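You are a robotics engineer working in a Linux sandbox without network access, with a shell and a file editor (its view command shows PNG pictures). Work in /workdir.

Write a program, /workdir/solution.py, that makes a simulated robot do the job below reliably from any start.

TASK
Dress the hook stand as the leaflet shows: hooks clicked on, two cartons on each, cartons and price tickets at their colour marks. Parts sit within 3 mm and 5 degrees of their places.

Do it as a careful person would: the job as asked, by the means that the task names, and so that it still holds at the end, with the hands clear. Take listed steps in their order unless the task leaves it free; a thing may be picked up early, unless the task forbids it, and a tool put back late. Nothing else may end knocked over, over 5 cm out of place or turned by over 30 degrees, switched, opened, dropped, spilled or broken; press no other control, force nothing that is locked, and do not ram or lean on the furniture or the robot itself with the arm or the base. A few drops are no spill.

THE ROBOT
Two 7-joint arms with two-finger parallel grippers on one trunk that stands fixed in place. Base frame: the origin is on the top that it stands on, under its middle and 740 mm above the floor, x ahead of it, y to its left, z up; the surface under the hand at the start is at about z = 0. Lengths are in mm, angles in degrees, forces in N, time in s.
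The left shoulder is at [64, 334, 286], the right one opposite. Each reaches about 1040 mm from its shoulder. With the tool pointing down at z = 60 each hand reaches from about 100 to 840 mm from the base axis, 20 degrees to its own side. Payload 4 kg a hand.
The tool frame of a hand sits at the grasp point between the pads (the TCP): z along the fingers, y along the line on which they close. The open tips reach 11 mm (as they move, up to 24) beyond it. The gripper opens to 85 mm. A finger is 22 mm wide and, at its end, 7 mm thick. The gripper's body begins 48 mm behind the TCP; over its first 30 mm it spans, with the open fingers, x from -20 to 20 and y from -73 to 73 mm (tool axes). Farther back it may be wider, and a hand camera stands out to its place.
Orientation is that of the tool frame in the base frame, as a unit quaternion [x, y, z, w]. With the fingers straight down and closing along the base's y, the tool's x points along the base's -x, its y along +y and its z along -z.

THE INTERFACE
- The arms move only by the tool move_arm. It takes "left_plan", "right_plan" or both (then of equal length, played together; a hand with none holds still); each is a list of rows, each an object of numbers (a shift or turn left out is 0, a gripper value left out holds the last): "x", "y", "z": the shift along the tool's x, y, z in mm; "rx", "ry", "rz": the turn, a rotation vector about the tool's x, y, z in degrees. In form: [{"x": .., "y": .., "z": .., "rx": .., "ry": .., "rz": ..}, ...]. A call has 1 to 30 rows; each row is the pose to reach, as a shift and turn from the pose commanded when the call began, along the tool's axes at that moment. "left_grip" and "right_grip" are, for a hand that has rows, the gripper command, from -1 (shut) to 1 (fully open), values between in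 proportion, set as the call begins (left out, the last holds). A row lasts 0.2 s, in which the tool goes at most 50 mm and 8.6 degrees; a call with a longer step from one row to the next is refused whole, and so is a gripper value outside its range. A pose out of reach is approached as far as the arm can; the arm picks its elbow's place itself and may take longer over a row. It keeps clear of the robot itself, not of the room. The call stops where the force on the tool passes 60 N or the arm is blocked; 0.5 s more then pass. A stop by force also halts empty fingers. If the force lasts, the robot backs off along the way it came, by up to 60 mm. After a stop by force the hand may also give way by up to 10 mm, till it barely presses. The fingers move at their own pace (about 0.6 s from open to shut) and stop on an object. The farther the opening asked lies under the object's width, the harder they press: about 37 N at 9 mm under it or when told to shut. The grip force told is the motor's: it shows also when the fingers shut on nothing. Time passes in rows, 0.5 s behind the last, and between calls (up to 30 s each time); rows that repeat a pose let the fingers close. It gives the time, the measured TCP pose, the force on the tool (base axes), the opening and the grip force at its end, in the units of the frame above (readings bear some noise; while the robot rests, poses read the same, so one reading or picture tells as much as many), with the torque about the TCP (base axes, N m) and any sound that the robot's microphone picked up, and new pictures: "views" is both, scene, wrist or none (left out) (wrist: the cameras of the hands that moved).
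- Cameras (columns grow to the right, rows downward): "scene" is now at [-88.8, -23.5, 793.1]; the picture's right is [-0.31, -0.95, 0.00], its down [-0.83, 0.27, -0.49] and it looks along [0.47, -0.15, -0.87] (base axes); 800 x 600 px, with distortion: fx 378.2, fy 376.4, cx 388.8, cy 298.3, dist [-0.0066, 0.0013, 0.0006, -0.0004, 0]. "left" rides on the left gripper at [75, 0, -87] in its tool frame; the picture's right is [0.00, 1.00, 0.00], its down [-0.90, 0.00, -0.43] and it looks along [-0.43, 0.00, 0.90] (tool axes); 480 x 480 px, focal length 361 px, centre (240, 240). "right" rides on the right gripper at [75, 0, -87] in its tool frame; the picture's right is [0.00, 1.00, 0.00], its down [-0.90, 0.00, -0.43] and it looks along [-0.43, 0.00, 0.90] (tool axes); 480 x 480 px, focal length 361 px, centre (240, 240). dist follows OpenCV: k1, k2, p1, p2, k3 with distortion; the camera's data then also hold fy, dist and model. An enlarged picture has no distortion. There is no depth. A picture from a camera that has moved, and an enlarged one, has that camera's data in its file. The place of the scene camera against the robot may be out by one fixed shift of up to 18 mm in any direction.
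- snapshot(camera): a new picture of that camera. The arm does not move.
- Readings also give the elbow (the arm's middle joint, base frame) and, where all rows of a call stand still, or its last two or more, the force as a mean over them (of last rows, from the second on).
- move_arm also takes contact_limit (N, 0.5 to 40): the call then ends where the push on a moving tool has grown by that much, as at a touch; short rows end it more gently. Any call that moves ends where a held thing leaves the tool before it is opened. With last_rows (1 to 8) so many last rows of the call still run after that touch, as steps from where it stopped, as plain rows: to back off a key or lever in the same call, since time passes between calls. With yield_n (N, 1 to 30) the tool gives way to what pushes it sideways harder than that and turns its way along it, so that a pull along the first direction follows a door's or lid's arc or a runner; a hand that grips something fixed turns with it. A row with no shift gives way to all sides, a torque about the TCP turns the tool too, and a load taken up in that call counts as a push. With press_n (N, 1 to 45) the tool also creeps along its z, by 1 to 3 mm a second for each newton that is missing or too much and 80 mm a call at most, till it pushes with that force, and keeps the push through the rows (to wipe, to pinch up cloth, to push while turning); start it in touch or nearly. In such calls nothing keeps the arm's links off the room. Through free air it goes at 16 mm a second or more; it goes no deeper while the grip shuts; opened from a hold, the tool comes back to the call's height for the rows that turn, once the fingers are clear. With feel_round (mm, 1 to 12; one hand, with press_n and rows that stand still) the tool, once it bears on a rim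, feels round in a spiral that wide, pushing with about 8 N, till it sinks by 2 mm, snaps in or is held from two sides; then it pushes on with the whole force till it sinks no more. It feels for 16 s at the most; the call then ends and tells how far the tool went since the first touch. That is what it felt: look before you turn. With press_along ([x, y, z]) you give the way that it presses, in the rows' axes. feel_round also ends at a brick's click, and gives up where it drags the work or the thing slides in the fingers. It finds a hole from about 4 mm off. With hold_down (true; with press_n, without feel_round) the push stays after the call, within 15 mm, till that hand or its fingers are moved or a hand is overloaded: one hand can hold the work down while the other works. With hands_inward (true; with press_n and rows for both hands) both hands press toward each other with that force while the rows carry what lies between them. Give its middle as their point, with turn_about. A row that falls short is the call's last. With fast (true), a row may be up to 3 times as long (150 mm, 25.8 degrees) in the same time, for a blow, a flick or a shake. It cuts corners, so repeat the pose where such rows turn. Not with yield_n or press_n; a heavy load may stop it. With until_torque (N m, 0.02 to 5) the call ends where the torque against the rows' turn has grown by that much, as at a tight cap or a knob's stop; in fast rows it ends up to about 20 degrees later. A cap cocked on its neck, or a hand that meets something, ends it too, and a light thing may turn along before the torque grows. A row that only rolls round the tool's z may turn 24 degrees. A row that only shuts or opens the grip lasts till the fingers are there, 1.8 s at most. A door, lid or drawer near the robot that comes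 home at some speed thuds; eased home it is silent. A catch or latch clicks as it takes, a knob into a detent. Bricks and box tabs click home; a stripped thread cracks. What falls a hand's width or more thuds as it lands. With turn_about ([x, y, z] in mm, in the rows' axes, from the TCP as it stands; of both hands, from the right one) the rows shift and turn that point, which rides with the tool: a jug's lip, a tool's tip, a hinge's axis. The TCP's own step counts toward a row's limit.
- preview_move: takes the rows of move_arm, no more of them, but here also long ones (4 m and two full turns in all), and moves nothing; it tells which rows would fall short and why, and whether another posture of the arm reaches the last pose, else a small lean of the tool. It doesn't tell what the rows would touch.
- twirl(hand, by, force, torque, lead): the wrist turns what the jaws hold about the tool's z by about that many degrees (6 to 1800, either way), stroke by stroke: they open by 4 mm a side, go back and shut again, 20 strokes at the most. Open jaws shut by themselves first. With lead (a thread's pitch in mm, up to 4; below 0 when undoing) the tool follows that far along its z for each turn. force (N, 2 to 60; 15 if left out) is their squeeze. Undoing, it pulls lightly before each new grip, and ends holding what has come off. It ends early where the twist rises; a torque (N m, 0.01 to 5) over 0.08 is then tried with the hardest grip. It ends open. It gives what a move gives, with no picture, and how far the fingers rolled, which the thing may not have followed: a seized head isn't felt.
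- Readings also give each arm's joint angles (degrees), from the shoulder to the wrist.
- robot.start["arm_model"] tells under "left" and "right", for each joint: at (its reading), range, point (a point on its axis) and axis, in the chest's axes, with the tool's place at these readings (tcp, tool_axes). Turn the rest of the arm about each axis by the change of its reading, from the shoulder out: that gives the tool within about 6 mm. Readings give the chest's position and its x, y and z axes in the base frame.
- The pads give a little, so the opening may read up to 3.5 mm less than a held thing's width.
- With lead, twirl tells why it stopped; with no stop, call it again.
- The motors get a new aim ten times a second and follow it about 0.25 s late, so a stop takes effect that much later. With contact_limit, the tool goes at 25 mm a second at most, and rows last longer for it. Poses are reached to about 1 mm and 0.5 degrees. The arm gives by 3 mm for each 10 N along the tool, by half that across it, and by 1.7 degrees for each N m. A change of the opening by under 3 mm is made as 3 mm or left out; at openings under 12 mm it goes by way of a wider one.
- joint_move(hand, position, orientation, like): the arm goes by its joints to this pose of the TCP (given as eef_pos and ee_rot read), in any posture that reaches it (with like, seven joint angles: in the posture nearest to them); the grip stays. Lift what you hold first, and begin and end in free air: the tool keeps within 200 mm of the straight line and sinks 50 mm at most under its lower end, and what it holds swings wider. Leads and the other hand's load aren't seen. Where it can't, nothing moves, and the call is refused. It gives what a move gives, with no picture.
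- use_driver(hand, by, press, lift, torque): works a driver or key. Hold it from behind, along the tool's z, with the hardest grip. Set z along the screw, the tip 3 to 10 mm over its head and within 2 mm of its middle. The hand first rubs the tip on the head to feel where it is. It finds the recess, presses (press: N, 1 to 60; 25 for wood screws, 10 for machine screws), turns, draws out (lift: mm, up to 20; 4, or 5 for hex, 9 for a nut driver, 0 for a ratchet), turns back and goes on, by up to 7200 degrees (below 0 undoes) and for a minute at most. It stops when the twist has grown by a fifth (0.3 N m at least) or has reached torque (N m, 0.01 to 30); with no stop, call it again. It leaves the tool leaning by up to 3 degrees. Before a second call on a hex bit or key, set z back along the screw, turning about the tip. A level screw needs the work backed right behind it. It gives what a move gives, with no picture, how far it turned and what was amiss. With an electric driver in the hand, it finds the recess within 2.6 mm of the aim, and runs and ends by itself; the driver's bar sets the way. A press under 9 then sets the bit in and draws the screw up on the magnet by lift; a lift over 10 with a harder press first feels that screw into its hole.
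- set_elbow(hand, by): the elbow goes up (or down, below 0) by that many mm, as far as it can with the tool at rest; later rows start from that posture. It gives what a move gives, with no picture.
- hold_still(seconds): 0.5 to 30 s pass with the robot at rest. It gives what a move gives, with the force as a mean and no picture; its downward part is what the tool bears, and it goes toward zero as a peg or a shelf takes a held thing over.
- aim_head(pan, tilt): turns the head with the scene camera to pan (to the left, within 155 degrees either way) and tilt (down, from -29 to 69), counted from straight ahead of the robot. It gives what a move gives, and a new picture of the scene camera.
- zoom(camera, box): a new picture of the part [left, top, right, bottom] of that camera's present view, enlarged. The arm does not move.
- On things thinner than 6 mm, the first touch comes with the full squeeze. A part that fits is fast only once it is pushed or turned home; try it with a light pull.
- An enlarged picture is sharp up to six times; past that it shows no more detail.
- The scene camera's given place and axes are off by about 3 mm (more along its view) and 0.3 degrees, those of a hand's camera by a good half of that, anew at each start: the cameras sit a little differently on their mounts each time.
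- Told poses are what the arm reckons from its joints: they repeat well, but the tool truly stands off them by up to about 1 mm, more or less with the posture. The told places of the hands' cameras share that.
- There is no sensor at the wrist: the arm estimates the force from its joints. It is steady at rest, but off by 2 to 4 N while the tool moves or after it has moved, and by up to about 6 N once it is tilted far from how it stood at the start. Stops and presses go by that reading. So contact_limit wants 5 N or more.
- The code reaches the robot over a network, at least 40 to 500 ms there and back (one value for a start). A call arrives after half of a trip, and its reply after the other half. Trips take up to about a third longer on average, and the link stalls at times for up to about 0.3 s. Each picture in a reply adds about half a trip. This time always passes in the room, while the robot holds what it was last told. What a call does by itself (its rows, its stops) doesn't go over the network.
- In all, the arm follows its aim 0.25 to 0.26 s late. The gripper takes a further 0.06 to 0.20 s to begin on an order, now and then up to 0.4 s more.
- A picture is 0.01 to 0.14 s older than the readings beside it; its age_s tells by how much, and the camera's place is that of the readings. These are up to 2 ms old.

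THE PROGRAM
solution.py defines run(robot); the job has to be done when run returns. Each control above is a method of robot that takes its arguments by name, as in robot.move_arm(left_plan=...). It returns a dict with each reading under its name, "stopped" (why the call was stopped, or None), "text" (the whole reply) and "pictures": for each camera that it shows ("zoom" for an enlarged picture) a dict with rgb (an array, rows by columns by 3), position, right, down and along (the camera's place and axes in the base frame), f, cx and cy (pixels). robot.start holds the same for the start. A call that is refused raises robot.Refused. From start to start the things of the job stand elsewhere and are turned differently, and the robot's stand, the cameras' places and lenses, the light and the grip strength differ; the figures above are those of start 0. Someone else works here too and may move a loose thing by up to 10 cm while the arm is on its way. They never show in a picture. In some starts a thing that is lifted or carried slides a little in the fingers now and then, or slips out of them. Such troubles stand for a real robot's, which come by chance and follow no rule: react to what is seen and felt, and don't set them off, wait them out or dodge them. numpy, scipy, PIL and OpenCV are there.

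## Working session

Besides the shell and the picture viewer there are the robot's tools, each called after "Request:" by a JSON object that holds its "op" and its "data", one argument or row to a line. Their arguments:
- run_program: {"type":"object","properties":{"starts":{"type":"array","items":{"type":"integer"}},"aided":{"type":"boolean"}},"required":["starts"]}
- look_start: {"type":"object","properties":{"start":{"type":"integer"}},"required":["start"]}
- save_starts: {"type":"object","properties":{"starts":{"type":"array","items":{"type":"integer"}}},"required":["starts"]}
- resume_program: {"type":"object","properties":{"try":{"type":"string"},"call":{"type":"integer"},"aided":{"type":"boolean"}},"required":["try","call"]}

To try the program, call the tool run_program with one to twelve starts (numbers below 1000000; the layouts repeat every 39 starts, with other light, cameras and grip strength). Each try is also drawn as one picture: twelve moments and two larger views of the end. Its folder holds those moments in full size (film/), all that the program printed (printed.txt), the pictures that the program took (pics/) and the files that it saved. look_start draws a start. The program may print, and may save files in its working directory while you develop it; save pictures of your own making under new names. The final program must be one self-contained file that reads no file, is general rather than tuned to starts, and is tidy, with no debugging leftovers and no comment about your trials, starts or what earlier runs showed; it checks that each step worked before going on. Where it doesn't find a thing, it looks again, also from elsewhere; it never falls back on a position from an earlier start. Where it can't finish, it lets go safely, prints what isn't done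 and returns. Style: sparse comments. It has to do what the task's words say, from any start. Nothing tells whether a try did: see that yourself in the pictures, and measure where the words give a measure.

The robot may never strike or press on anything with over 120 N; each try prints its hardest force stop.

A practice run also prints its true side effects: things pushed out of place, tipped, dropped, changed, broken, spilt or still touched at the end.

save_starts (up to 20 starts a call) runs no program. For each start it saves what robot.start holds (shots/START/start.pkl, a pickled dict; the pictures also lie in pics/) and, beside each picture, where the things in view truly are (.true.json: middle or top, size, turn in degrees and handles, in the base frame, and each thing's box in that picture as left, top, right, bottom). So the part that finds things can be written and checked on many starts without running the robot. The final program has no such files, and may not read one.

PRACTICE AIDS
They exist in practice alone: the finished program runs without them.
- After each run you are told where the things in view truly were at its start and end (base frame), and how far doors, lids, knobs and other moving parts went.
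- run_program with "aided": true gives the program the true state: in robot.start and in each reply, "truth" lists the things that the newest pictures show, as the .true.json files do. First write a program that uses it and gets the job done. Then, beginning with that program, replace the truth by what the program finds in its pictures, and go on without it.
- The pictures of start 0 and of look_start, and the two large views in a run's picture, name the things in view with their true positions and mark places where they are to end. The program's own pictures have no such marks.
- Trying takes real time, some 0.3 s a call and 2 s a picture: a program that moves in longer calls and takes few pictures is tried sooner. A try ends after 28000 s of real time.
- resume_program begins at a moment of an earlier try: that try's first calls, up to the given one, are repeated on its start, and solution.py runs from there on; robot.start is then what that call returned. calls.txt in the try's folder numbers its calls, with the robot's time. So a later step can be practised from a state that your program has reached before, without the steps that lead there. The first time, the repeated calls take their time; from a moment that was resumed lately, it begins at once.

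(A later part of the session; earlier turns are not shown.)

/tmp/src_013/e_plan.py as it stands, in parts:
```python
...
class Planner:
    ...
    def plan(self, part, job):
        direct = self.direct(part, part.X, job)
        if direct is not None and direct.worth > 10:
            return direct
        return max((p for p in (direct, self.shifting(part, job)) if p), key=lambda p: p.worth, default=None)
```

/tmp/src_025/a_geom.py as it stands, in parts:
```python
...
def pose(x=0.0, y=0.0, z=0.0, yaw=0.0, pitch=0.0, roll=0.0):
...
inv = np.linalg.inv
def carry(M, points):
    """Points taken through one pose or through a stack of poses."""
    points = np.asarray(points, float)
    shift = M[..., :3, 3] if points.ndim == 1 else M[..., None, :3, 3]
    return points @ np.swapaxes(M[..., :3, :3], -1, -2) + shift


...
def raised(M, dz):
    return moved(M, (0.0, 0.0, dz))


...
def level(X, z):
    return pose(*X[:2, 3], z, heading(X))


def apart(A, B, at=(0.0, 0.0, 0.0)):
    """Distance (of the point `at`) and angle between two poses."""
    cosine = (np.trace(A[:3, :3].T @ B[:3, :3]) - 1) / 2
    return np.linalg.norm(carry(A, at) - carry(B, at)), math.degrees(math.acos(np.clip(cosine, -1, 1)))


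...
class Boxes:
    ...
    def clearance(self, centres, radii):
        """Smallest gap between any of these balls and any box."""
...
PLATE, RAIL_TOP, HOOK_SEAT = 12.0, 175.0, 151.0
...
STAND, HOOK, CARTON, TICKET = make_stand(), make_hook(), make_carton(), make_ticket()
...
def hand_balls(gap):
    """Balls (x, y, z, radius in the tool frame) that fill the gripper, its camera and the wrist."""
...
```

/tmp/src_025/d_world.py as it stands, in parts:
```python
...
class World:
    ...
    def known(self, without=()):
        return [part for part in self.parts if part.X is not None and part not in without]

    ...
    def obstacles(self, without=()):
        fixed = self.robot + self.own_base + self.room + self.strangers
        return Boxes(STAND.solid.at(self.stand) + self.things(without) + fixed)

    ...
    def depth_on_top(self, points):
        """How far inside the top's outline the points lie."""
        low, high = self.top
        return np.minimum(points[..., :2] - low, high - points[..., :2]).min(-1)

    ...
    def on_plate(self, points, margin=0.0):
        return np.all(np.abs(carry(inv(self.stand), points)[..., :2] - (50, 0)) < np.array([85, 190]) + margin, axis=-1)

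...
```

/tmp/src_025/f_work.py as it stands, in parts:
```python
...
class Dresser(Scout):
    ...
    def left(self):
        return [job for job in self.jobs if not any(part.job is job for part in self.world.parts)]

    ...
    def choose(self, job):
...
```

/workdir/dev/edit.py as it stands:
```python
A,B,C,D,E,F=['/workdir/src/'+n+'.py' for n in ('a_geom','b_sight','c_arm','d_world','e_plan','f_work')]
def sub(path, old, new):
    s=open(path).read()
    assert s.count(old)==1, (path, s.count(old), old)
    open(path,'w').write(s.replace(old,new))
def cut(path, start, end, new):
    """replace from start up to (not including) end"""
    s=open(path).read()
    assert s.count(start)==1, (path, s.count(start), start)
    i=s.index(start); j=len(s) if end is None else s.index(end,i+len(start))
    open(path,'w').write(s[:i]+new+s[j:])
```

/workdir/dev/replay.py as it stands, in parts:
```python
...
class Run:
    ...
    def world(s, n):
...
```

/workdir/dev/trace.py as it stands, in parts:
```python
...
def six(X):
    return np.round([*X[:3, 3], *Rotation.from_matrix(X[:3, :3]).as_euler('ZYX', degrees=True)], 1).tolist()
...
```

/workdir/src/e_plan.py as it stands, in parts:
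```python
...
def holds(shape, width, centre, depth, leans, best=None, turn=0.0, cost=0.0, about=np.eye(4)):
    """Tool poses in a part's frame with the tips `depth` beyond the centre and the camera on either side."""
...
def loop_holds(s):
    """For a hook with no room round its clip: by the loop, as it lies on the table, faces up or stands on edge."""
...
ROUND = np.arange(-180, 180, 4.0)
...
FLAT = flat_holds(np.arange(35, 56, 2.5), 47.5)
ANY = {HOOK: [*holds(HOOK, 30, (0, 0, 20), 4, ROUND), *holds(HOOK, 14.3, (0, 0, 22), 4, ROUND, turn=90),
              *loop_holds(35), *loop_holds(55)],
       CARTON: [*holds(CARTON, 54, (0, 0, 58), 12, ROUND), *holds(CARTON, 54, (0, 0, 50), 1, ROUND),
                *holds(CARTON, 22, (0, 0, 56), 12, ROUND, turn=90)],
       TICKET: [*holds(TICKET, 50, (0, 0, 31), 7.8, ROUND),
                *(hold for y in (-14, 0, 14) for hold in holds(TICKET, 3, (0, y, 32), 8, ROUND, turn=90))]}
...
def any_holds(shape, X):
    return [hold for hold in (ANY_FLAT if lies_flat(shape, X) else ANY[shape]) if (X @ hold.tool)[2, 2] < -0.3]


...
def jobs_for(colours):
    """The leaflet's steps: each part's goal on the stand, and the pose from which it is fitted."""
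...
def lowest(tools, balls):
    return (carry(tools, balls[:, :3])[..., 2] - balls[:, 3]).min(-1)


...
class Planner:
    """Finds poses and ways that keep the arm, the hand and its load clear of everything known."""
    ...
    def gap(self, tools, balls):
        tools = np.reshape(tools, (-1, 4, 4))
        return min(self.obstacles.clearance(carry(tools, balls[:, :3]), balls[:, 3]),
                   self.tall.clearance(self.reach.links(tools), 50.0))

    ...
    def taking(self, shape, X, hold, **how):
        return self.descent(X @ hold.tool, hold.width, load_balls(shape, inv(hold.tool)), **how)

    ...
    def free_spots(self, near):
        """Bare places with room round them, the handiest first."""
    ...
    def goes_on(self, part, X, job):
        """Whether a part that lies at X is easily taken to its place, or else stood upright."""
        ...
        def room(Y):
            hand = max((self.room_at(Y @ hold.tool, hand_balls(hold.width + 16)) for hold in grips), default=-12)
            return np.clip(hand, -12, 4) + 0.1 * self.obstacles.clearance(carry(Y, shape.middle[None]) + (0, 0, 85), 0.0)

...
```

```bash
cd /workdir && for d in runs/01[6-9]* runs/02*; do grep -hE "dropped|made out" $d/trace.txt 2>/dev/null | sed "s|^|$(basename $d) |"; done | cut -c1-130 | head -120
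```

```text
016_start2 [ 93  218.7] dropped [ 234. -379.    0.]
016_start2 [163  361.7] dropped [ 234. -293.    0.]
016_start4 [346  898.9] dropped [225.  59.   0.]
017_start11 [141  331.4] dropped [ 313. -330.    0.]
017_start13 [ 78  209.5] dropped [ 306. -122.    0.]
017_start13 [ 84  221.5] TROUBLE the part can't be made out in the hand
017_start13 [ 85  223.7] dropped [ 303. -123.    0.]
017_start13 [ 98  264.8] dropped [250.  -4.   0.]
017_start13 [113  313.5] dropped [104. 139.   0.]
018_start0 [ 83  226.8] dropped [ 263. -171.    0.]
018_start1 [108  277.6] dropped [ 290. -594.    0.]
018_start1 [223  557.4] dropped [ 255. -700.    0.]
018_start1 [232  578.1] dropped [ 258. -700.    0.]
018_start1 [319  760.7] dropped [ 255. -701.    0.]
018_start7 [ 42  124.9] dropped [ 311. -293.    0.]
019_start0 [113  255.1] dropped [ 345. -174.    0.]
019_start0 [119  273.3]   made out 372 blue [341.2, -74.4, 10.7, -72.3, -89.6, 44.9]
019_start0 [141  325.2] dropped [ 359. -171.    0.]
019_start0 [148  341.7]   made out 372 yellow [358.6, -153.7, 22.0, 43.1, -89.1, -53.8]
019_start0 [245  566.9] dropped [ 383. -428.    0.]
019_start0 [257  594.0] dropped [ 346. -331.    0.]
019_start11 [ 38  138.9] dropped [ 213. -328.    0.]
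019_start11 [118  399.5] dropped [ 359. -459.    0.]
019_start11 [128  435.2]   made out 284 metal [338.7, -454.9, 2.1, -4.3, 6.4, -0.5]
019_start11 [140  462.1] dropped [ 218. -243.    0.]
019_start11 [153  512.3]   made out 284 metal [232.5, -155.7, 13.4, 137.0, 6.2, 0.5]
019_start11 [276  887.8] dropped [212. -72.   0.]
019_start11 [397 1271.7] dropped [ 348. -533.    0.]
019_start11 [401 1285.2]   made out 372 red [349.0, -529.6, -0.4, 134.9, -0.1, -0.1]
019_start13 [ 38  132.3] dropped [ 312. -379.    0.]
019_start13 [ 85  228.4] dropped [ 285. -270.    0.]
019_start13 [103  294.9]   made out 284 metal [260.4, -337.7, 21.5, -29.6, -0.6, 105.6]
019_start13 [121  356.2]   made out 284 metal [260.2, -337.2, 21.2, -29.7, -1.7, 105.5]
019_start13 [141  427.4]   made out 284 metal [259.8, -337.0, 21.8, -29.8, -1.9, 107.8]
019_start13 [163  478.0] dropped [438. -71.   0.]
019_start13 [169  496.8]   made out 372 green [519.3, 89.7, 10.7, 38.5, -89.0, -72.8]
019_start13 [182  524.8] dropped [ 370. -291.    0.]
019_start13 [200  568.2]   made out 372 green [395.7, -293.2, 22.8, 68.0, -89.1, -67.6]
019_start13 [281  743.1] dropped [425.  59.   0.]
019_start13 [286  760.2]   made out 372 green [405.1, 29.4, 26.7, 147.0, -0.1, -90.1]
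019_start13 [302  799.2]   made out 372 green [404.6, 30.0, 25.8, 147.4, -0.8, -89.8]
019_start13 [307  822.5]   made out 372 green [404.9, 29.5, 26.4, -32.9, -0.2, 90.0]
019_start13 [328  869.5] dropped [230. 181.   0.]
019_start13 [334  890.4]   made out 372 green [220.8, 180.9, -0.6, 89.4, -0.1, -0.0]
019_start13 [358  944.5] dropped [ 432. -379.    0.]
019_start7 [ 84  188.4] dropped [ 312. -121.    0.]
019_start7 [148  331.0] dropped [ 425. -472.    0.]
019_start7 [155  349.4]   made out 372 red [442.5, -519.9, 9.8, 132.2, -89.5, 93.1]
019_start7 [201  457.1] dropped [ 412. -122.    0.]
019_start7 [208  477.1]   made out 372 yellow [403.6, -121.6, 22.5, 72.3, -89.5, -72.2]
019_start7 [234  546.4]   made out 372 yellow [375.8, 54.3, 10.5, -10.8, -89.4, 4.7]
019_start7 [343  875.7] dropped [147.  10.   0.]
020_start16 [ 13   67.3]   made out 284 metal [218.2, -462.5, 1.0, 1.1, 4.8, -0.2]
020_start2 [ 24   97.8] dropped [ 345. -540.    0.]
020_start2 [ 35  136.8]   made out 284 metal [361.1, -538.6, 0.1, 15.3, 5.1, 0.5]
020_start2 [ 44  154.9] dropped [ 361. -539.    0.]
020_start2 [ 58  215.7]   made out 284 metal [370.7, -547.5, 15.5, 21.6, 3.7, 91.8]
020_start2 [ 68  236.7] dropped [ 173. -437.    0.]
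020_start2 [ 72  250.1]   made out 284 metal [81.4, -395.9, -0.2, -37.5, 4.7, -0.8]
020_start2 [107  320.4] dropped [ 147. -780.    0.]
020_start2 [111  335.6]   made out 284 metal [181.2, -781.1, -0.2, -0.2, 5.0, -0.3]
020_start2 [134  385.6] dropped [ 372. -547.    0.]
020_start2 [143  419.3]   made out 284 metal [374.4, -549.6, 15.2, 18.9, 4.3, 90.3]
020_start2 [154  446.0] dropped [ 158. -758.    0.]
020_start2 [264  905.0]   made out 284 metal [27.7, -940.5, 6.1, -141.7, -89.4, -30.7]
020_start2 [270  925.4] TROUBLE the part can't be made out in the hand
020_start2 [394 1414.2] dropped [ 236. -507.    0.]
020_start2 [398 1427.6]   made out 372 green [245.3, -569.9, -0.5, 86.7, -0.1, -0.0]
020_start2 [407 1446.8] dropped [ 222. -391.    0.]
020_start2 [433 1511.9]   made out 372 green [205.0, -402.4, 22.8, -49.1, -89.7, 24.8]
020_start2 [482 1629.3] dropped [ 306. -708.    0.]
020_start2 [486 1645.7]   made out 372 green [304.3, -709.0, 10.3, 56.9, -89.2, -66.9]
020_start2 [493 1669.7] dropped [ 261. -699.    0.]
020_start2 [523 1746.7]   made out 372 green [259.2, -699.5, -0.6, -10.9, -0.1, -0.0]
020_start2 [616 1964.2] dropped [ 154. -223.    0.]
020_start2 [627 1993.5]   made out 176 yellow [59.1, -229.9, 1.2, -108.4, -88.3, 162.8]
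020_start3 [ 20   73.9] dropped [ 305. -428.    0.]
020_start3 [ 76  204.4]   made out 284 metal [91.0, -481.7, 0.3, -7.9, 4.7, -0.2]
020_start3 [ 84  236.2]   made out 284 metal [113.8, -472.1, 0.5, 8.2, 4.5, 1.0]
020_start3 [100  299.3]   made out 284 metal [117.8, -449.3, 0.9, 7.1, 5.7, 0.2]
020_start3 [123  345.7] dropped [ 422. -260.    0.]
020_start3 [128  363.1]   made out 372 red [434.4, -160.5, 32.6, 14.9, -71.4, -177.6]
020_start3 [161  440.3] dropped [ 447. -507.    0.]
020_start3 [188  520.2] dropped [341. -46.   0.]
020_start3 [206  567.8]   made out 372 blue [324.1, 54.8, 10.0, -126.9, -89.1, -31.7]
020_start3 [402 1152.3] dropped [300.  20.   0.]
020_start3 [407 1171.4]   made out 176 green [296.9, 24.6, -0.6, -175.4, -0.6, 0.1]
020_start3 [416 1195.5] dropped [ 424. -336.    0.]
020_start3 [449 1270.4] dropped [300.  18.   0.]
020_start3 [454 1290.3]   made out 176 yellow [301.0, 20.9, -1.0, -176.0, -0.5, 0.3]
020_start3 [469 1334.0]   made out 176 green [343.7, -224.2, 12.6, -97.6, -88.2, 106.7]
020_start3 [482 1389.6]   made out 176 green [363.6, -208.9, 13.1, 175.0, -88.3, -179.5]
020_start3 [493 1416.9] dropped [ 460. -100.    0.]
020_start3 [584 1667.8]   made out 372 yellow [375.9, -169.1, 71.4, 7.5, -1.2, -0.7]
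020_start3 [617 1730.2] dropped [ 367. -588.    0.]
020_start3 [636 1778.2]   made out 372 red [323.2, -722.3, 26.1, -171.2, -0.1, -89.9]
020_start3 [641 1801.4]   made out 372 red [323.4, -722.6, 26.5, -171.0, -0.8, -89.9]
020_start3 [647 1822.4]   made out 372 red [323.1, -722.6, 26.2, -170.9, -0.7, -89.8]
020_start3 [652 1843.2]   made out 372 red [323.1, -722.5, 26.1, -171.0, -0.7, -89.9]
020_start4 [ 11   56.7]   made out 284 metal [294.7, -519.0, -0.4, -16.1, 4.6, -1.5]
020_start4 [ 24  105.7] dropped [ 244. -463.    0.]
020_start4 [ 34  144.6]   made out 284 metal [318.2, -504.1, 15.0, -61.6, 4.9, -89.7]
020_start4 [ 57  190.1] dropped [  53. -512.    0.]
020_start4 [ 73  254.2]   made out 284 metal [83.4, -509.5, 0.1, -9.6, 5.3, -0.9]
020_start4 [ 96  306.4] dropped [ 250. -374.    0.]
020_start4 [101  322.3]   made out 284 metal [265.2, -525.7, 14.6, 16.4, 3.6, -87.1]
020_start4 [140  409.7] dropped [ 266. -527.    0.]
020_start4 [143  421.0]   made out 284 metal [273.0, -559.0, -0.2, 1.9, 5.1, 0.3]
020_start4 [151  437.7] dropped [ 272. -559.    0.]
020_start4 [155  453.7]   made out 284 metal [270.4, -553.2, 0.6, -2.6, 6.0, -0.7]
020_start4 [164  474.3] dropped [ 217. -179.    0.]
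020_start4 [258  875.7]   made out 284 metal [310.9, -235.9, 0.4, -19.3, 5.8, -0.5]
020_start4 [280  918.5] dropped [196. 223.   0.]
020_start4 [285  938.0]   made out 372 red [195.6, 221.6, -0.2, 34.1, -0.6, 0.4]
020_start4 [294  958.0] dropped [ 250. -282.    0.]
020_start4 [314 1002.4] dropped [ 317. -708.    0.]
020_start4 [323 1045.3]   made out 372 blue [311.3, -771.9, -0.5, 47.0, -0.1, 0.1]
020_start4 [348 1102.1] dropped [ 255. -118.    0.]
020_start4 [356 1124.3]   made out 372 yellow [260.7, -92.6, 22.3, 6.4, -89.5, -16.8]
020_start4 [364 1148.8] TROUBLE the part can't be made out in the hand
```

```bash
cd /workdir && cat > dev/cover.py <<'E'
"""cover.py SEED N RUN...: drops parts at random in replayed worlds and follows the planner until it fits them."""
import sys,time,types; sys.path.insert(0,'/workdir/dev')
from replay import *
import warnings; warnings.simplefilter('ignore')
def dresser(W):
    d=Dresser.__new__(Dresser); d.world=W; d.arm=types.SimpleNamespace(reach=W.reach); d.load=None; d.jobs=jobs_for(W.colours); d.hunt=lambda *a:None
    for p in W.known():
        if p.on_stand is not None and p is not W.load:
            p.job=min((j for j in d.jobs if j.shape is p.shape),key=lambda j:apart(j.goal,p.on_stand)[0])
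    return d
def case(r,seed):
    g=np.random.default_rng(seed)
    ns=sorted(r.snap); held=[n for a,n in zip(ns,ns[1:]) if any(p[3] for p in r.snap[n]['parts']) and not any(p[3] for p in r.snap[a]['parts'])]
    n=int(g.choice(held)); W=r.world(n); d=dresser(W); p=W.load
    job=[j for j in d.left() if j.shape is p.shape and j.paint==p.paint]
    if not job: return None
    job=job[0]; a=p.middle*(1,1,0); b=(W.stand@job.near)[:3,3]*(1,1,0)
    obst=W.obstacles([p])
    for _ in range(200):
        xy=a+(b-a)*np.clip(g.uniform(-.3,1.1),0,1)+g.normal(0,45,3)*(1,1,0)
        rests=[x for x in p.shape.rests if not (p.shape is TICKET and x[2,2]>.9)]
        if p.shape is HOOK: rests=[rests[i] for i in (0,0,0,1,2,3,5,5)]
        if p.shape is CARTON: rests=[rests[i] for i in (0,1,1,1,2)]
        X=pose(*xy,g.uniform(-180,180))@rests[g.integers(len(rests))]
        if W.on_plate(carry(X,p.shape.middle)): X=raised(X,PLATE)
        if W.depth_on_top(xy)>25 and obst.clearance(carry(X,p.shape.hull),0.)>-0.3 and obst.clearance(carry(X,p.shape.inner),0.)>0: break
    else: return None
    p.X=X; p.on_stand=None; p.job=None; W.load=None
    for q in W.parts:
        if q is not p and q.shape is p.shape and q.paint==p.paint and q.job is None: q.paint='none'
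    return n,W,d,p,job
def follow(W,d,p,job):
    acts=[]
    for _ in range(7):
        try: plan=d.choose(job)
        except Trouble as t: return acts+['FAIL '+str(t)]
        acts.append(plan.action+('' if plan.part is p else '*')+f'{plan.worth:.0f}')
        q=plan.part
        if plan.action=='fit': return acts
        if plan.action=='unhang': q.X=q.on_stand=q.job=None; q.paint='none'
        else:
            q.X=plan.spot
            if q.shape is HOOK and q.X[2,2]<-.999: q.X=level(q.X,0)@pose(30)@HOOK.rests[5]
    return acts+['FAIL loop']
if __name__=='__main__':
    seed,N=int(sys.argv[1]),int(sys.argv[2]); runs={k:Run(k) for k in sys.argv[3:]}
    for s in range(seed,seed+N):
        k=list(runs)[s%len(runs)]; c=case(runs[k],s)
        if not c: continue
        n,W,d,p,job=c; X=p.X; t=time.process_time(); acts=follow(W,d,p,job)
        print(s,k,n,job.name,six(inv(W.stand)@X),'edge',round(W.depth_on_top(X[:3,3])),acts,round(time.process_time()-t),flush=True)
E
ls /tmp/snap_*; (for r in 025_start3 025_start13 025_start23; do python3 -c "
import sys; sys.path.insert(0,'dev')
from replay import *
Run('$r')"; done) & (for r in 025_start19 025_start24 025_start25; do python3 -c "
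import sys; sys.path.insert(0,'dev')
from replay import *
Run('$r')"; done); wait; ls /tmp/snap_*
```

```text
/tmp/snap_012_start0.pkl
/tmp/snap_013_start0.pkl
/tmp/snap_013_start1.pkl
/tmp/snap_013_start2.pkl
/tmp/snap_013_start3.pkl
/tmp/snap_014_start0.pkl
/tmp/snap_014_start1.pkl
/tmp/snap_015_start0.pkl
/tmp/snap_015_start1.pkl
/tmp/snap_015_start2.pkl
/tmp/snap_015_start3.pkl
/tmp/snap_015_start5.pkl
/tmp/snap_016_start2.pkl
/tmp/snap_016_start4.pkl
/tmp/snap_016_start5.pkl
/tmp/snap_016_start6.pkl
/tmp/snap_016_start7.pkl
/tmp/snap_016_start8.pkl
/tmp/snap_017_start10.pkl
/tmp/snap_017_start11.pkl
/tmp/snap_017_start12.pkl
/tmp/snap_017_start13.pkl
/tmp/snap_017_start14.pkl
/tmp/snap_017_start15.pkl
/tmp/snap_017_start6.pkl
/tmp/snap_017_start9.pkl
/tmp/snap_018_start0.pkl
/tmp/snap_018_start1.pkl
/tmp/snap_018_start7.pkl
/tmp/snap_018_start8.pkl
/tmp/snap_019_start0.pkl
/tmp/snap_019_start11.pkl
/tmp/snap_019_start13.pkl
/tmp/snap_019_start7.pkl
/tmp/snap_020_start16.pkl
/tmp/snap_020_start2.pkl
/tmp/snap_020_start3.pkl
/tmp/snap_020_start4.pkl
/tmp/snap_022_start16.pkl
/tmp/snap_022_start2.pkl
/tmp/snap_023_start19.pkl
/tmp/snap_025_start11.pkl
/tmp/snap_012_start0.pkl
/tmp/snap_013_start0.pkl
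/tmp/snap_013_start1.pkl
/tmp/snap_013_start2.pkl
/tmp/snap_013_start3.pkl
/tmp/snap_014_start0.pkl
/tmp/snap_014_start1.pkl
/tmp/snap_015_start0.pkl
/tmp/snap_015_start1.pkl
/tmp/snap_015_start2.pkl
/tmp/snap_015_start3.pkl
/tmp/snap_015_start5.pkl
/tmp/snap_016_start2.pkl
/tmp/snap_016_start4.pkl
/tmp/snap_016_start5.pkl
/tmp/snap_016_start6.pkl
/tmp/snap_016_start7.pkl
/tmp/snap_016_start8.pkl
/tmp/snap_017_start10.pkl
/tmp/snap_017_start11.pkl
/tmp/snap_017_start12.pkl
/tmp/snap_017_start13.pkl
/tmp/snap_017_start14.pkl
/tmp/snap_017_start15.pkl
/tmp/snap_017_start6.pkl
/tmp/snap_017_start9.pkl
/tmp/snap_018_start0.pkl
/tmp/snap_018_start1.pkl
/tmp/snap_018_start7.pkl
/tmp/snap_018_start8.pkl
/tmp/snap_019_start0.pkl
/tmp/snap_019_start11.pkl
/tmp/snap_019_start13.pkl
/tmp/snap_019_start7.pkl
/tmp/snap_020_start16.pkl
/tmp/snap_020_start2.pkl
/tmp/snap_020_start3.pkl
/tmp/snap_020_start4.pkl
/tmp/snap_022_start16.pkl
/tmp/snap_022_start2.pkl
/tmp/snap_023_start19.pkl
/tmp/snap_025_start11.pkl
/tmp/snap_025_start13.pkl
/tmp/snap_025_start19.pkl
/tmp/snap_025_start23.pkl
/tmp/snap_025_start24.pkl
/tmp/snap_025_start25.pkl
/tmp/snap_025_start3.pkl
```

```bash
cd /workdir && export OMP_NUM_THREADS=1 OPENBLAS_NUM_THREADS=1; R="025_start3 025_start13 025_start23 025_start19 025_start24 025_start25"; (timeout 560 python3 dev/cover.py 0 300 $R > /tmp/cov_a.txt 2>&1 &  timeout 560 python3 dev/cover.py 1000 300 $R > /tmp/cov_b.txt 2>&1; wait); cat /tmp/cov_a.txt /tmp/cov_b.txt | wc -l; grep -h FAIL /tmp/cov_a.txt /tmp/cov_b.txt | cut -c1-220; cat /tmp/cov_a.txt /tmp/cov_b.txt | awk '{print $NF}' | sort -n | uniq -c | tr '\n' ';'
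```

```text
277
14 025_start23 144 hook at the blue mark [29.8, 106.3, 40.9, 88.5, 13.0, 180.0] edge 215 ['FAIL there is no way to take the part'] 1
42 025_start3 61 hook at the green mark [32.6, -143.2, 41.4, 171.1, 13.0, 180.0] edge 213 ['shift-30', 'shift-18', 'shift-18', 'shift-18', 'shift-18', 'shift-18', 'shift-18', 'FAIL loop'] 8
47 025_start25 50 hook at the green mark [-91.6, -42.7, 16.1, -64.3, 4.0, -90.0] edge 334 ['FAIL there is no way to take the part'] 0
79 025_start13 46 hook at the green mark [-31.0, -232.1, 29.1, -134.9, 13.0, -180.0] edge 277 ['shift-22', 'shift-18', 'shift-18', 'shift-18', 'shift-18', 'shift-18', 'shift-18', 'FAIL loop'] 7
108 025_start3 44 hook at the red mark [139.8, -5.7, 40.9, -152.8, 13.0, 180.0] edge 106 ['shift-27', 'shift-18', 'shift-18', 'shift-18', 'shift-18', 'shift-18', 'shift-18', 'FAIL loop'] 12
160 025_start24 62 hook at the green mark [-42.9, -103.5, 28.1, -49.2, 4.0, 90.0] edge 289 ['FAIL there is no way to take the part'] 0
1000 025_start24 94 hook at the yellow mark [66.3, 33.8, 27.9, -111.1, 4.0, 90.0] edge 179 ['FAIL there is no way to take the part'] 1
1051 025_start13 46 hook at the green mark [-52.3, -202.1, 29.1, 2.9, 13.0, 180.0] edge 299 ['drag-45', 'shift-20', 'shift-18', 'shift-18', 'shift-18', 'shift-18', 'shift-18', 'FAIL loop'] 10
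1060 025_start24 62 hook at the green mark [23.6, -259.9, 29.6, -145.3, 13.0, -180.0] edge 223 ['shift-18', 'shift-18', 'shift-18', 'shift-18', 'shift-18', 'shift-18', 'shift-18', 'FAIL loop'] 9
1067 025_start25 34 hook at the red mark [-15.7, -75.9, 40.9, -47.8, 13.0, 180.0] edge 259 ['drag-56', 'shift-24', 'shift-18', 'shift-18', 'shift-18', 'shift-18', 'shift-18', 'FAIL loop'] 40
1068 025_start3 61 hook at the green mark [2.9, -127.3, 41.4, 103.4, 13.0, 180.0] edge 242 ['FAIL there is no way to take the part'] 1
1101 025_start19 112 hook at the yellow mark [-108.4, -382.6, 28.7, 19.4, 13.0, 180.0] edge 307 ['shift-24', 'shift-18', 'shift-18', 'shift-18', 'shift-18', 'shift-18', 'shift-18', 'FAIL loop'] 49
     67 0;     95 1;     41 2;     11 3;      8 4;      4 5;      5 6;      4 7;      3 8;      8 9;      7 10;      2 11;      4 12;      3 13;      2 14;      1 15;      1 20;      1 22;      1 23;      1 25;      1 31;      2 37;      1 40;      1 45;      1 46;      2 49;
```

```bash
cd /workdir && cat > /tmp/ud.py <<'E'
import sys,time; sys.path.insert(0,'/workdir/dev')
from cover import *
r=Run('025_start24'); n,W,d,p,job=case(r,1060)
p.X=pose(150,-740,0,20)@HOOK.rests[5]
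P=Planner(W.reach,W,(p,)); spots=P.free_spots(p.middle)
for h in any_holds(HOOK,p.X):
    t=P.taking(HOOK,p.X,h)
    if t.ease>0: print(six(h.tool),h.width,round(t.ease,1),[(i,round(lowest(rest@h.tool,hand_balls(h.width)),1)) for i,rest in enumerate(HOOK.rests[:4]) if (rest@h.tool)[2,2]<-.6])
for i in (1,2,3):
  for yaw in range(0,360,45): print(i,yaw,P.goes_on(p,pose(150,-740,0,yaw)@HOOK.rests[i],job),end='; ')
E
python3 /tmp/ud.py
```

```text
[65.3, 0.0, -12.3, -0.0, -10.0, 0.0] 20 2.2 []
1 0 False; 1 45 False; 1 90 False; 1 135 False; 1 180 False; 1 225 False; 1 270 False; 1 315 False; 2 0 False; 2 45 False; 2 90 False; 2 135 False; 2 180 False; 2 225 False; 2 270 False; 2 315 False; 3 0 False; 3 45 False; 3 90 False; 3 135 False; 3 180 False; 3 225 False; 3 270 False; 3 315 False; 
```

```bash
cd /workdir && cat > /tmp/ud.py <<'E'
import sys,time; sys.path.insert(0,'/workdir/dev')
from cover import *
r=Run('025_start24'); n,W,d,p,job=case(r,1060)
P=Planner(W.reach,W,(p,)); spots=P.free_spots(p.middle); print(spots[:5])
p.X=pose(*spots[0],20)@HOOK.rests[5]
for h in any_holds(HOOK,p.X):
    t=P.taking(HOOK,p.X,h)
    if t.ease>0: print(six(h.tool),h.width,round(t.ease,1),[(i,round(lowest(rest@h.tool,hand_balls(h.width)),1)) for i,rest in enumerate(HOOK.rests[:4]) if (rest@h.tool)[2,2]<-.6])
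for i in (1,2,3):
  print(i,[P.goes_on(p,pose(*spots[0],yaw)@HOOK.rests[i],job) for yaw in range(0,360,45)])
E
python3 /tmp/ud.py
```

```text
[[ 300. -780.    0.]
 [ 300. -820.    0.]
 [ 340. -820.    0.]
 [ 380. -820.    0.]
 [ 420. -820.    0.]]
[-0.0, 0.0, 0.3, 180.0, 0.0, -0.0] 30 6.6 []
[-0.0, 0.0, 0.3, -0.0, 0.0, 0.0] 30 6.6 []
[-1.4, 0.0, 0.3, 180.0, -4.0, -0.0] 30 7.1 []
[-1.4, 0.0, 0.3, -0.0, 4.0, 0.0] 30 7.1 []
[-2.7, 0.0, 0.4, 180.0, -8.0, -0.0] 30 7.6 []
[-2.7, 0.0, 0.4, -0.0, 8.0, 0.0] 30 7.6 []
[-4.1, 0.0, 0.7, 180.0, -12.0, -0.0] 30 5.3 []
[-4.1, 0.0, 0.7, -0.0, 12.0, 0.0] 30 8.0 []
[-5.4, 0.0, 1.0, -0.0, 16.0, 0.0] 30 7.9 []
[-6.8, 0.0, 1.4, -0.0, 20.0, 0.0] 30 7.4 []
[-8.0, 0.0, 2.0, -0.0, 24.0, 0.0] 30 2.2 []
[14.7, 0.0, 6.8, 180.0, 48.0, -0.0] 30 0.5 [(1, np.float64(-1.8))]
[13.7, 0.0, 5.8, 180.0, 44.0, -0.0] 30 0.9 [(1, np.float64(-2.2))]
[12.7, 0.0, 4.9, 180.0, 40.0, -0.0] 30 1.3 [(1, np.float64(-2.5))]
[11.6, 0.0, 4.0, 180.0, 36.0, -0.0] 30 1.8 []
[10.5, 0.0, 3.3, 180.0, 32.0, -0.0] 30 2.3 []
[9.3, 0.0, 2.6, 180.0, 28.0, -0.0] 30 2.8 []
[8.0, 0.0, 2.0, 180.0, 24.0, -0.0] 30 3.3 []
[8.0, 0.0, 2.0, -0.0, -24.0, 0.0] 30 1.3 []
[6.8, 0.0, 1.4, 180.0, 20.0, -0.0] 30 3.8 []
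[6.8, 0.0, 1.4, -0.0, -20.0, 0.0] 30 3.8 []
[5.4, 0.0, 1.0, 180.0, 16.0, -0.0] 30 4.4 []
[5.4, 0.0, 1.0, -0.0, -16.0, 0.0] 30 4.4 []
[4.1, 0.0, 0.7, 180.0, 12.0, -0.0] 30 4.9 []
[4.1, 0.0, 0.7, -0.0, -12.0, 0.0] 30 4.9 []
[2.7, 0.0, 0.4, 180.0, 8.0, -0.0] 30 5.5 []
[2.7, 0.0, 0.4, -0.0, -8.0, 0.0] 30 5.5 []
[1.4, 0.0, 0.3, 180.0, 4.0, -0.0] 30 6.0 []
[1.4, 0.0, 0.3, -0.0, -4.0, 0.0] 30 6.0 []
[51.7, 0.0, -11.7, 180.0, 30.0, -0.0] 20 4.4 []
[51.7, 0.0, -11.7, -0.0, -30.0, 0.0] 20 4.4 []
[48.6, 0.0, -13.1, 180.0, 20.0, -0.0] 20 7.2 []
[48.6, 0.0, -13.1, -0.0, -20.0, 0.0] 20 7.2 []
[45.4, 0.0, -14.0, 180.0, 10.0, -0.0] 20 8.0 []
[45.4, 0.0, -14.0, -0.0, -10.0, 0.0] 20 8.0 []
[42.0, 0.0, -14.3, 180.0, 0.0, -0.0] 20 8.0 []
[42.0, 0.0, -14.3, -0.0, 0.0, 0.0] 20 8.0 []
[38.7, 0.0, -14.0, 180.0, -10.0, -0.0] 20 8.0 []
[38.7, 0.0, -14.0, -0.0, 10.0, 0.0] 20 8.0 []
[35.4, 0.0, -13.1, 180.0, -20.0, -0.0] 20 8.0 []
[35.4, 0.0, -13.1, -0.0, 20.0, 0.0] 20 8.0 []
[32.3, 0.0, -11.7, 180.0, -30.0, -0.0] 20 8.0 []
[32.3, 0.0, -11.7, -0.0, 30.0, 0.0] 20 8.0 []
[68.6, 0.0, -11.4, 180.0, 20.0, -0.0] 20 1.1 []
[68.6, 0.0, -11.4, -0.0, -20.0, 0.0] 20 1.1 []
[65.3, 0.0, -12.3, 180.0, 10.0, -0.0] 20 2.2 []
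[65.3, 0.0, -12.3, -0.0, -10.0, 0.0] 20 2.2 []
[61.9, 0.0, -12.5, 180.0, 0.0, -0.0] 20 3.5 []
[61.9, 0.0, -12.5, -0.0, 0.0, 0.0] 20 3.5 []
[58.6, 0.0, -12.3, 180.0, -10.0, -0.0] 20 4.8 []
[58.6, 0.0, -12.3, -0.0, 10.0, 0.0] 20 4.8 []
[55.3, 0.0, -11.4, 180.0, -20.0, -0.0] 20 4.3 []
[55.3, 0.0, -11.4, -0.0, 20.0, 0.0] 20 4.3 []
[52.3, 0.0, -10.0, 180.0, -30.0, -0.0] 20 3.0 []
[52.3, 0.0, -10.0, -0.0, 30.0, 0.0] 20 3.0 []
1 [False, False, False, False, True, False, False, False]
2 [False, False, True, False, False, False, False, False]
3 [False, False, False, False, False, False, False, False]
```

```bash
cd /workdir && python3 - <<'E'
import sys; sys.path.insert(0,'dev')
from edit import *
sub(E,"""ANY = {HOOK: [*holds(HOOK, 30, (0, 0, 20), 4, ROUND), *holds(HOOK, 14.3, (0, 0, 22), 4, ROUND, turn=90),
              *loop_holds(35), *loop_holds(55)],""","""ANY = {HOOK: [*holds(HOOK, 30, (0, 0, 20), 4, ROUND), *holds(HOOK, 14.3, (0, 0, 22), 4, ROUND, turn=90),
              *holds(HOOK, 30, (5, 0, 22), 0, np.arange(36, 73, 4)), *holds(HOOK, 30, (5, 0, 14), 0, np.arange(112, 145, 4)),
              *(hold for s in (-1, 1) for hold in holds(HOOK, 14.3, (0, 13 * s, 16), 0, s * np.arange(96, 141, 4), turn=90)),
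              *loop_holds(35), *loop_holds(55)],""")
sub('dev/cover.py',"    job=job[0]; a=","    if os.environ.get('ONLY') and SH[os.environ['ONLY']] is not p.shape: return None\n    job=job[0]; a=")
E
python3 /tmp/ud.py | grep -v '\[\]$'
```

```text
[[ 300. -780.    0.]
 [ 300. -820.    0.]
 [ 340. -820.    0.]
 [ 380. -820.    0.]
 [ 420. -820.    0.]]
[14.7, 0.0, 6.8, 180.0, 48.0, -0.0] 30 0.5 [(1, np.float64(-1.8))]
[13.7, 0.0, 5.8, 180.0, 44.0, -0.0] 30 0.9 [(1, np.float64(-2.2))]
[12.7, 0.0, 4.9, 180.0, 40.0, -0.0] 30 1.3 [(1, np.float64(-2.5))]
[22.6, 0.0, -1.9, 180.0, 48.0, -0.0] 30 0.1 [(1, np.float64(6.1))]
[21.5, 0.0, -3.1, 180.0, 44.0, -0.0] 30 5.6 [(1, np.float64(5.6))]
[20.3, 0.0, -4.2, 180.0, 40.0, -0.0] 30 8.0 [(1, np.float64(5.1))]
[20.3, 0.0, -4.2, -0.0, -40.0, 0.0] 30 3.0 [(1, np.float64(5.1))]
1 [False, False, False, False, True, False, False, False]
2 [False, False, True, False, False, False, False, False]
3 [False, False, False, False, False, False, False, False]
```

```bash
cd /workdir && cat > /tmp/ud2.py <<'E'
import sys,time; sys.path.insert(0,'/workdir/dev')
from cover import *
r=Run('025_start24'); n,W,d,p,job=case(r,1060)
P=Planner(W.reach,W,(p,)); spots=P.free_spots(p.middle)
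print(W.reach.shoulder, six(W.stand), W.top, [(six(F)[:3],h) for F,h in W.strangers][:30])
for c in ((0,13,16),(0,16,18),(0,16,20),(0,18,20)):
    print(c,[int(l) for l in np.arange(60,160,4) if holds(HOOK,14.3,c,0,[l],turn=90)])
print([int(l) for l in ROUND if holds(HOOK,14.3,(0,0,22),4,[l],turn=90)])
for i in (1,2,3):
  for yaw in range(0,360,45):
    X=pose(*spots[0],yaw)@HOOK.rests[i]
    hs=[h for h in ANY[HOOK] if h.tool[2, 2] < -0.6 and (X @ h.tool)[2, 2] < -0.5]
    print(i,yaw,len(hs),np.round(max([P.taking(HOOK,X,h).ease for h in hs],default=-99),1),np.round(max([P.reach.room(X@h.tool) for h in hs],default=-99),1),np.round(max([P.gap(X@h.tool,hand_balls(h.width+10)) for h in hs],default=-99),1))
E
python3 /tmp/ud2.py
```

```text
[  60.1 -330.1  285.8] [304.2, -250.0, -0.6, -0.1, 0.0, 0.0] (array([-190., -950.]), array([550., 450.])) [([-180.0, -760.0, 140.0], array([ 10., 110., 140.])), ([-160.0, -760.0, 140.0], array([ 10., 110., 140.])), ([-140.0, -780.0, 140.0], array([ 10., 130., 140.])), ([-120.0, -770.0, 140.0], array([ 10., 140., 140.])), ([-100.0, -760.0, 140.0], array([ 10., 150., 140.])), ([-80.0, -760.0, 140.0], array([ 10., 150., 140.])), ([-60.0, -700.0, 140.0], array([ 10., 210., 140.])), ([-40.0, -700.0, 140.0], array([ 10., 210., 140.])), ([-20.0, -720.0, 140.0], array([ 10., 230., 140.])), ([0.0, -720.0, 140.0], array([ 10., 230., 140.])), ([20.0, -710.0, 140.0], array([ 10., 240., 140.])), ([40.0, -710.0, 140.0], array([ 10., 240., 140.])), ([60.0, -710.0, 140.0], array([ 10., 240., 140.])), ([80.0, -710.0, 140.0], array([ 10., 240., 140.])), ([100.0, -710.0, 140.0], array([ 10., 240., 140.])), ([120.0, -720.0, 140.0], array([ 10., 230., 140.])), ([140.0, -790.0, 140.0], array([ 10., 160., 140.])), ([160.0, -850.0, 140.0], array([ 10., 100.,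 140.]))]
(0, 13, 16) [60, 64, 68, 72, 76, 80, 84, 88, 92, 96, 100, 104, 108, 112]
(0, 16, 18) [60, 64, 68, 72, 76, 80, 84, 88, 92, 96, 100, 104, 108, 112, 116, 120, 124, 128, 132, 136, 140, 144, 148]
(0, 16, 20) [60, 64, 68, 72, 76, 80, 84, 88, 92, 96, 100, 104, 108, 112, 116, 120, 124, 128, 132, 136, 140, 144, 148, 152, 156]
(0, 18, 20) [60, 64, 68, 72, 76, 80, 84, 88, 92, 96, 100, 104, 108, 112, 116, 120, 124, 128, 132, 136, 140, 144, 148, 152, 156]
[-112, -108, -104, -100, -96, -92, -88, -84, -80, -76, -72, -68, -64, -60, -56, -52, -48, -44, -40, -36, -32, -28, -24, -20, -16, -12, -8, -4, 0, 4, 8, 12, 16, 20, 24, 28, 32, 36, 40, 44, 48, 52, 56, 60, 64, 68, 72, 76, 80, 84, 88, 92, 96, 100, 104, 108, 112]
1 0 30 -inf 40.7 -52.7
1 45 30 -inf 25.7 -47.2
1 90 30 -5.2 7.7 0.8
1 135 30 -12.9 2.2 7.5
1 180 30 8.0 21.1 32.7
1 225 30 2.9 39.2 2.9
1 270 30 -inf -15.1 28.0
1 315 30 -inf -37.6 -42.4
2 0 12 -6.4 8.2 5.8
2 45 12 -15.4 -0.6 5.9
2 90 12 6.4 19.5 6.0
2 135 12 -inf 37.9 -1.6
2 180 12 -inf -18.9 5.3
2 225 12 -inf -36.6 -35.5
2 270 12 -inf 39.6 -52.1
2 315 12 -inf 26.9 -53.2
3 0 12 -inf -14.0 -1.6
3 45 12 -inf -37.5 -53.3
3 90 12 -inf 36.8 -52.1
3 135 12 -inf 24.2 -50.9
3 180 12 -inf 5.9 -1.1
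3 225 12 -14.4 0.1 6.0
3 270 12 2.0 22.1 2.3
3 315 12 -inf 40.6 -5.9
```

```bash
cd /workdir && python3 - <<'E'
import sys; sys.path.insert(0,'dev')
from edit import *
sub(E,"holds(HOOK, 14.3, (0, 13 * s, 16), 0, s * np.arange(96, 141, 4), turn=90)","holds(HOOK, 14.3, (0, 12 * s, 21), 0, s * np.arange(116, 157, 4), turn=90)")
E
python3 - <<'E'
import sys; sys.path.insert(0,'/workdir/dev')
from lib import *
for c in ((0,12,21),(0,13,20),(0,11,22),(0,14,19)):
    print(c,[int(l) for l in np.arange(100,180,4) if holds(HOOK,14.3,c,0,[l],turn=90)])
E
export OMP_NUM_THREADS=1 OPENBLAS_NUM_THREADS=1 ONLY=hook; R="025_start3 025_start13 025_start23 025_start19 025_start24 025_start25"; (timeout 500 python3 dev/cover.py 0 400 $R > /tmp/cov_a.txt 2>&1 &  timeout 500 python3 dev/cover.py 1000 400 $R > /tmp/cov_b.txt 2>&1; wait); cat /tmp/cov_a.txt /tmp/cov_b.txt | wc -l; grep -hE "FAIL|180.0\] edge" /tmp/cov_a.txt /tmp/cov_b.txt | cut -c1-220; cat /tmp/cov_a.txt /tmp/cov_b.txt | awk '{print $NF}' | sort -n | uniq -c | tr '\n' ';'
```

```text
(0, 12, 21) [100, 104, 108, 112, 116, 120, 124, 128, 132, 136, 140]
(0, 13, 20) [100, 104, 108, 112, 116, 120, 124, 128, 132, 136, 140]
(0, 11, 22) [100, 104, 108, 112, 116, 120, 124, 128, 132, 136, 140]
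(0, 14, 19) [100, 104, 108, 112, 116, 120, 124, 128, 132, 136, 140]
174
14 025_start23 144 hook at the blue mark [29.8, 106.3, 40.9, 88.5, 13.0, 180.0] edge 215 ['FAIL there is no way to take the part'] 1
42 025_start3 61 hook at the green mark [32.6, -143.2, 41.4, 171.1, 13.0, 180.0] edge 213 ['shift-30', 'shift-18', 'shift-18', 'shift-18', 'shift-18', 'shift-18', 'shift-18', 'FAIL loop'] 8
47 025_start25 50 hook at the green mark [-91.6, -42.7, 16.1, -64.3, 4.0, -90.0] edge 334 ['FAIL there is no way to take the part'] 0
74 025_start23 169 hook at the yellow mark [-36.8, -103.1, 40.8, 8.6, 13.0, 180.0] edge 281 ['shift-19', 'shift2', 'fit24'] 3
79 025_start13 46 hook at the green mark [-31.0, -232.1, 29.1, -134.9, 13.0, -180.0] edge 277 ['shift-22', 'shift-18', 'shift-18', 'shift-18', 'shift-18', 'shift-18', 'shift-18', 'FAIL loop'] 9
108 025_start3 44 hook at the red mark [139.8, -5.7, 40.9, -152.8, 13.0, 180.0] edge 106 ['shift-20', 'shift-1', 'fit24'] 2
117 025_start19 92 hook at the blue mark [25.6, -107.9, 41.0, 130.4, 13.0, 180.0] edge 230 ['drag-56', 'shift-28', 'shift-18', 'shift-8', 'shift-8', 'shift2', 'fit24'] 14
147 025_start19 55 hook at the red mark [24.2, -159.2, 40.9, -78.1, 13.0, 180.0] edge 232 ['shift-9', 'shift2', 'fit24'] 2
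160 025_start24 62 hook at the green mark [-42.9, -103.5, 28.1, -49.2, 4.0, 90.0] edge 289 ['FAIL there is no way to take the part'] 0
176 025_start23 169 hook at the yellow mark [-116.9, -156.0, 28.8, -50.7, 13.0, 180.0] edge 361 ['shift-30', 'shift-8', 'shift-6', 'fit24'] 4
191 025_start25 50 hook at the green mark [50.6, -40.6, 41.6, 67.7, 13.0, 180.0] edge 192 ['shift-21', 'shift-1', 'fit24'] 6
207 025_start19 73 hook at the green mark [21.1, -27.3, 41.2, -3.4, 13.0, 180.0] edge 235 ['shift-8', 'shift2', 'fit24'] 1
213 025_start19 92 hook at the blue mark [5.1, -48.0, 27.5, 120.8, 4.0, -90.0] edge 251 ['FAIL there is no way to take the part'] 1
219 025_start19 92 hook at the blue mark [38.9, -104.0, 27.5, 113.9, 4.0, -90.0] edge 217 ['FAIL there is no way to take the part'] 1
255 025_start19 92 hook at the blue mark [-7.6, -157.3, 27.5, 57.4, 4.0, -90.0] edge 264 ['FAIL there is no way to take the part'] 1
272 025_start23 128 hook at the green mark [40.8, -244.9, 29.0, 14.1, 13.0, 180.0] edge 203 ['shift-22', 'shift2', 'fit19'] 6
275 025_start25 82 hook at the yellow mark [22.1, 11.0, 41.4, 107.6, 13.0, 180.0] edge 221 ['FAIL there is no way to take the part'] 1
277 025_start13 46 hook at the green mark [-129.9, -184.7, 15.6, 23.0, 4.0, 90.0] edge 364 ['FAIL there is no way to take the part'] 0
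295 025_start13 62 hook at the blue mark [218.0, 210.7, 29.0, -114.7, 13.0, -180.0] edge 29 ['shift-18', 'shift-18', 'shift-18', 'shift-18', 'shift-18', 'shift-18', 'shift-18', 'FAIL loop'] 26
317 025_start25 82 hook at the yellow mark [46.2, -206.3, 29.4, -64.6, 13.0, 180.0] edge 198 ['shift-18', 'shift-18', 'shift-18', 'shift-18', 'shift-18', 'shift-18', 'shift-18', 'FAIL loop'] 14
318 025_start3 77 hook at the blue mark [-49.4, 15.4, 40.9, 23.8, 13.0, 180.0] edge 295 ['shift-21', 'shift2', 'fit24'] 4
322 025_start24 62 hook at the green mark [39.6, -290.0, 29.6, 58.7, 13.0, 180.0] edge 207 ['shift-18', 'shift-18', 'shift-18', 'shift-18', 'shift-18', 'shift-18', 'shift-18', 'FAIL loop'] 11
331 025_start13 46 hook at the green mark [-75.5, -86.5, 15.6, -86.9, 4.0, -90.0] edge 322 ['FAIL there is no way to take the part'] 0
335 025_start25 66 hook at the blue mark [84.1, -168.3, 41.4, 8.9, 13.0, 180.0] edge 160 ['shift-8', 'shift-1', 'fit24'] 5
340 025_start24 45 hook at the red mark [-12.7, 65.2, 40.9, 29.1, 13.0, 180.0] edge 258 ['shift-26', 'shift-8', 'shift2', 'fit24'] 9
363 025_start19 73 hook at the green mark [-13.2, -12.1, 41.2, -83.7, 13.0, 180.0] edge 269 ['FAIL there is no way to take the part'] 1
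365 025_start25 50 hook at the green mark [36.1, 75.9, 41.6, -156.2, 13.0, -180.0] edge 206 ['shift-21', 'shift-18', 'shift-14', 'shift2', 'fit24'] 9
1051 025_start13 46 hook at the green mark [-52.3, -202.1, 29.1, 2.9, 13.0, 180.0] edge 299 ['drag-52', 'shift-21', 'shift-8', 'shift2', 'fit24'] 7
1060 025_start24 62 hook at the green mark [23.6, -259.9, 29.6, -145.3, 13.0, -180.0] edge 223 ['shift-18', 'shift-21', 'shift-9', 'fit24'] 4
1067 025_start25 34 hook at the red mark [-15.7, -75.9, 40.9, -47.8, 13.0, 180.0] edge 259 ['drag-56', 'shift-24', 'shift-18', 'shift-18', 'shift-18', 'shift-18', 'shift-18', 'FAIL loop'] 59
1068 025_start3 61 hook at the green mark [2.9, -127.3, 41.4, 103.4, 13.0, 180.0] edge 242 ['FAIL there is no way to take the part'] 2
1084 025_start24 94 hook at the yellow mark [-49.7, -323.2, 29.4, -145.9, 13.0, 180.0] edge 296 ['shift-18', 'shift-18', 'shift-18', 'shift-8', 'shift2', 'fit24'] 6
1101 025_start19 112 hook at the yellow mark [-108.4, -382.6, 28.7, 19.4, 13.0, 180.0] edge 307 ['shift-9', 'shift-8', 'shift2', 'fit24'] 4
1112 025_start23 169 hook at the yellow mark [-15.5, -46.5, 27.3, 43.0, 4.0, 90.0] edge 260 ['FAIL there is no way to take the part'] 1
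1127 025_start25 66 hook at the blue mark [51.9, -57.1, 41.4, -93.1, 13.0, -180.0] edge 192 ['drag-58', 'shift-14', 'shift-8', 'shift2', 'fit24'] 11
1166 025_start23 112 hook at the red mark [-142.7, -205.9, 28.9, -89.2, 13.0, 180.0] edge 353 ['shift-18', 'shift-26', 'shift-8', 'shift-6', 'fit24'] 7
1173 025_start19 112 hook at the yellow mark [71.9, -250.6, 28.7, 168.6, 13.0, 180.0] edge 184 ['shift-18', 'shift-14', 'shift-8', 'shift2', 'fit24'] 8
1192 025_start24 62 hook at the green mark [-7.0, -83.8, 41.6, 167.3, 13.0, 180.0] edge 253 ['FAIL there is no way to take the part'] 1
1212 025_start3 61 hook at the green mark [-51.6, -71.8, 1.1, -89.5, 5.0, -0.0] edge 297 ['FAIL there is no way to take the part'] 17
1233 025_start19 112 hook at the yellow mark [-31.5, -94.1, 27.2, -38.6, 4.0, 90.0] edge 287 ['FAIL there is no way to take the part'] 1
1270 025_start24 94 hook at the yellow mark [16.1, -73.5, 13.1, -153.0, 5.0, 0.0] edge 230 ['FAIL there is no way to take the part'] 6
1295 025_start25 50 hook at the green mark [69.8, 19.7, 41.6, -77.6, 13.0, 180.0] edge 173 ['shift-20', 'shift-14', 'shift2', 'fit24'] 10
1307 025_start25 66 hook at the blue mark [17.0, -83.7, 27.9, 103.5, 4.0, -90.0] edge 227 ['FAIL there is no way to take the part'] 1
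1318 025_start24 94 hook at the yellow mark [-117.8, -174.8, 29.4, 56.7, 13.0, 180.0] edge 364 ['drag-50', 'shift-25', 'shift-18', 'shift-18', 'shift-8', 'shift2', 'fit24'] 12
1332 025_start3 184 hook at the yellow mark [-117.7, 25.1, 29.0, 174.2, 13.0, 180.0] edge 363 ['FAIL there is no way to take the part'] 3
1347 025_start19 112 hook at the yellow mark [-62.8, -114.2, 0.4, -89.7, 5.0, 0.0] edge 319 ['FAIL there is no way to take the part'] 1
1364 025_start23 112 hook at the red mark [-39.6, -264.7, 28.9, 164.5, 13.0, 180.0] edge 284 ['shift-18', 'shift-18', 'shift-18', 'shift-18', 'shift-18', 'shift-18', 'shift-18', 'FAIL loop'] 9
1366 025_start24 94 hook at the yellow mark [-98.1, -196.2, 29.4, 103.1, 13.0, 180.0] edge 344 ['shift-18', 'shift-18', 'shift-18', 'shift-8', 'shift2', 'fit24'] 7
1374 025_start3 184 hook at the yellow mark [-94.3, 47.2, 29.0, -72.0, 13.0, 180.0] edge 340 ['shift-26', 'shift-18', 'shift-18', 'shift-18', 'shift-18', 'shift-18', 'shift-18', 'FAIL loop'] 16
1383 025_start19 112 hook at the yellow mark [-3.4, -104.8, 27.2, 128.9, 4.0, -90.0] edge 259 ['FAIL there is no way to take the part'] 1
1389 025_start19 112 hook at the yellow mark [43.0, -85.5, 40.7, -60.5, 13.0, 180.0] edge 213 ['shift-15', 'shift2', 'fit24'] 3
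1393 025_start13 46 hook at the green mark [-49.0, -149.7, 7.3, -3.9, -90.0, 0.0] edge 296 ['FAIL there is no way to take the part'] 1
     30 0;     55 1;     36 2;     14 3;      7 4;      2 5;      5 6;      3 7;      3 8;      7 9;      1 10;      3 11;      1 12;      3 14;      1 16;      1 17;      1 26;      1 59;
```

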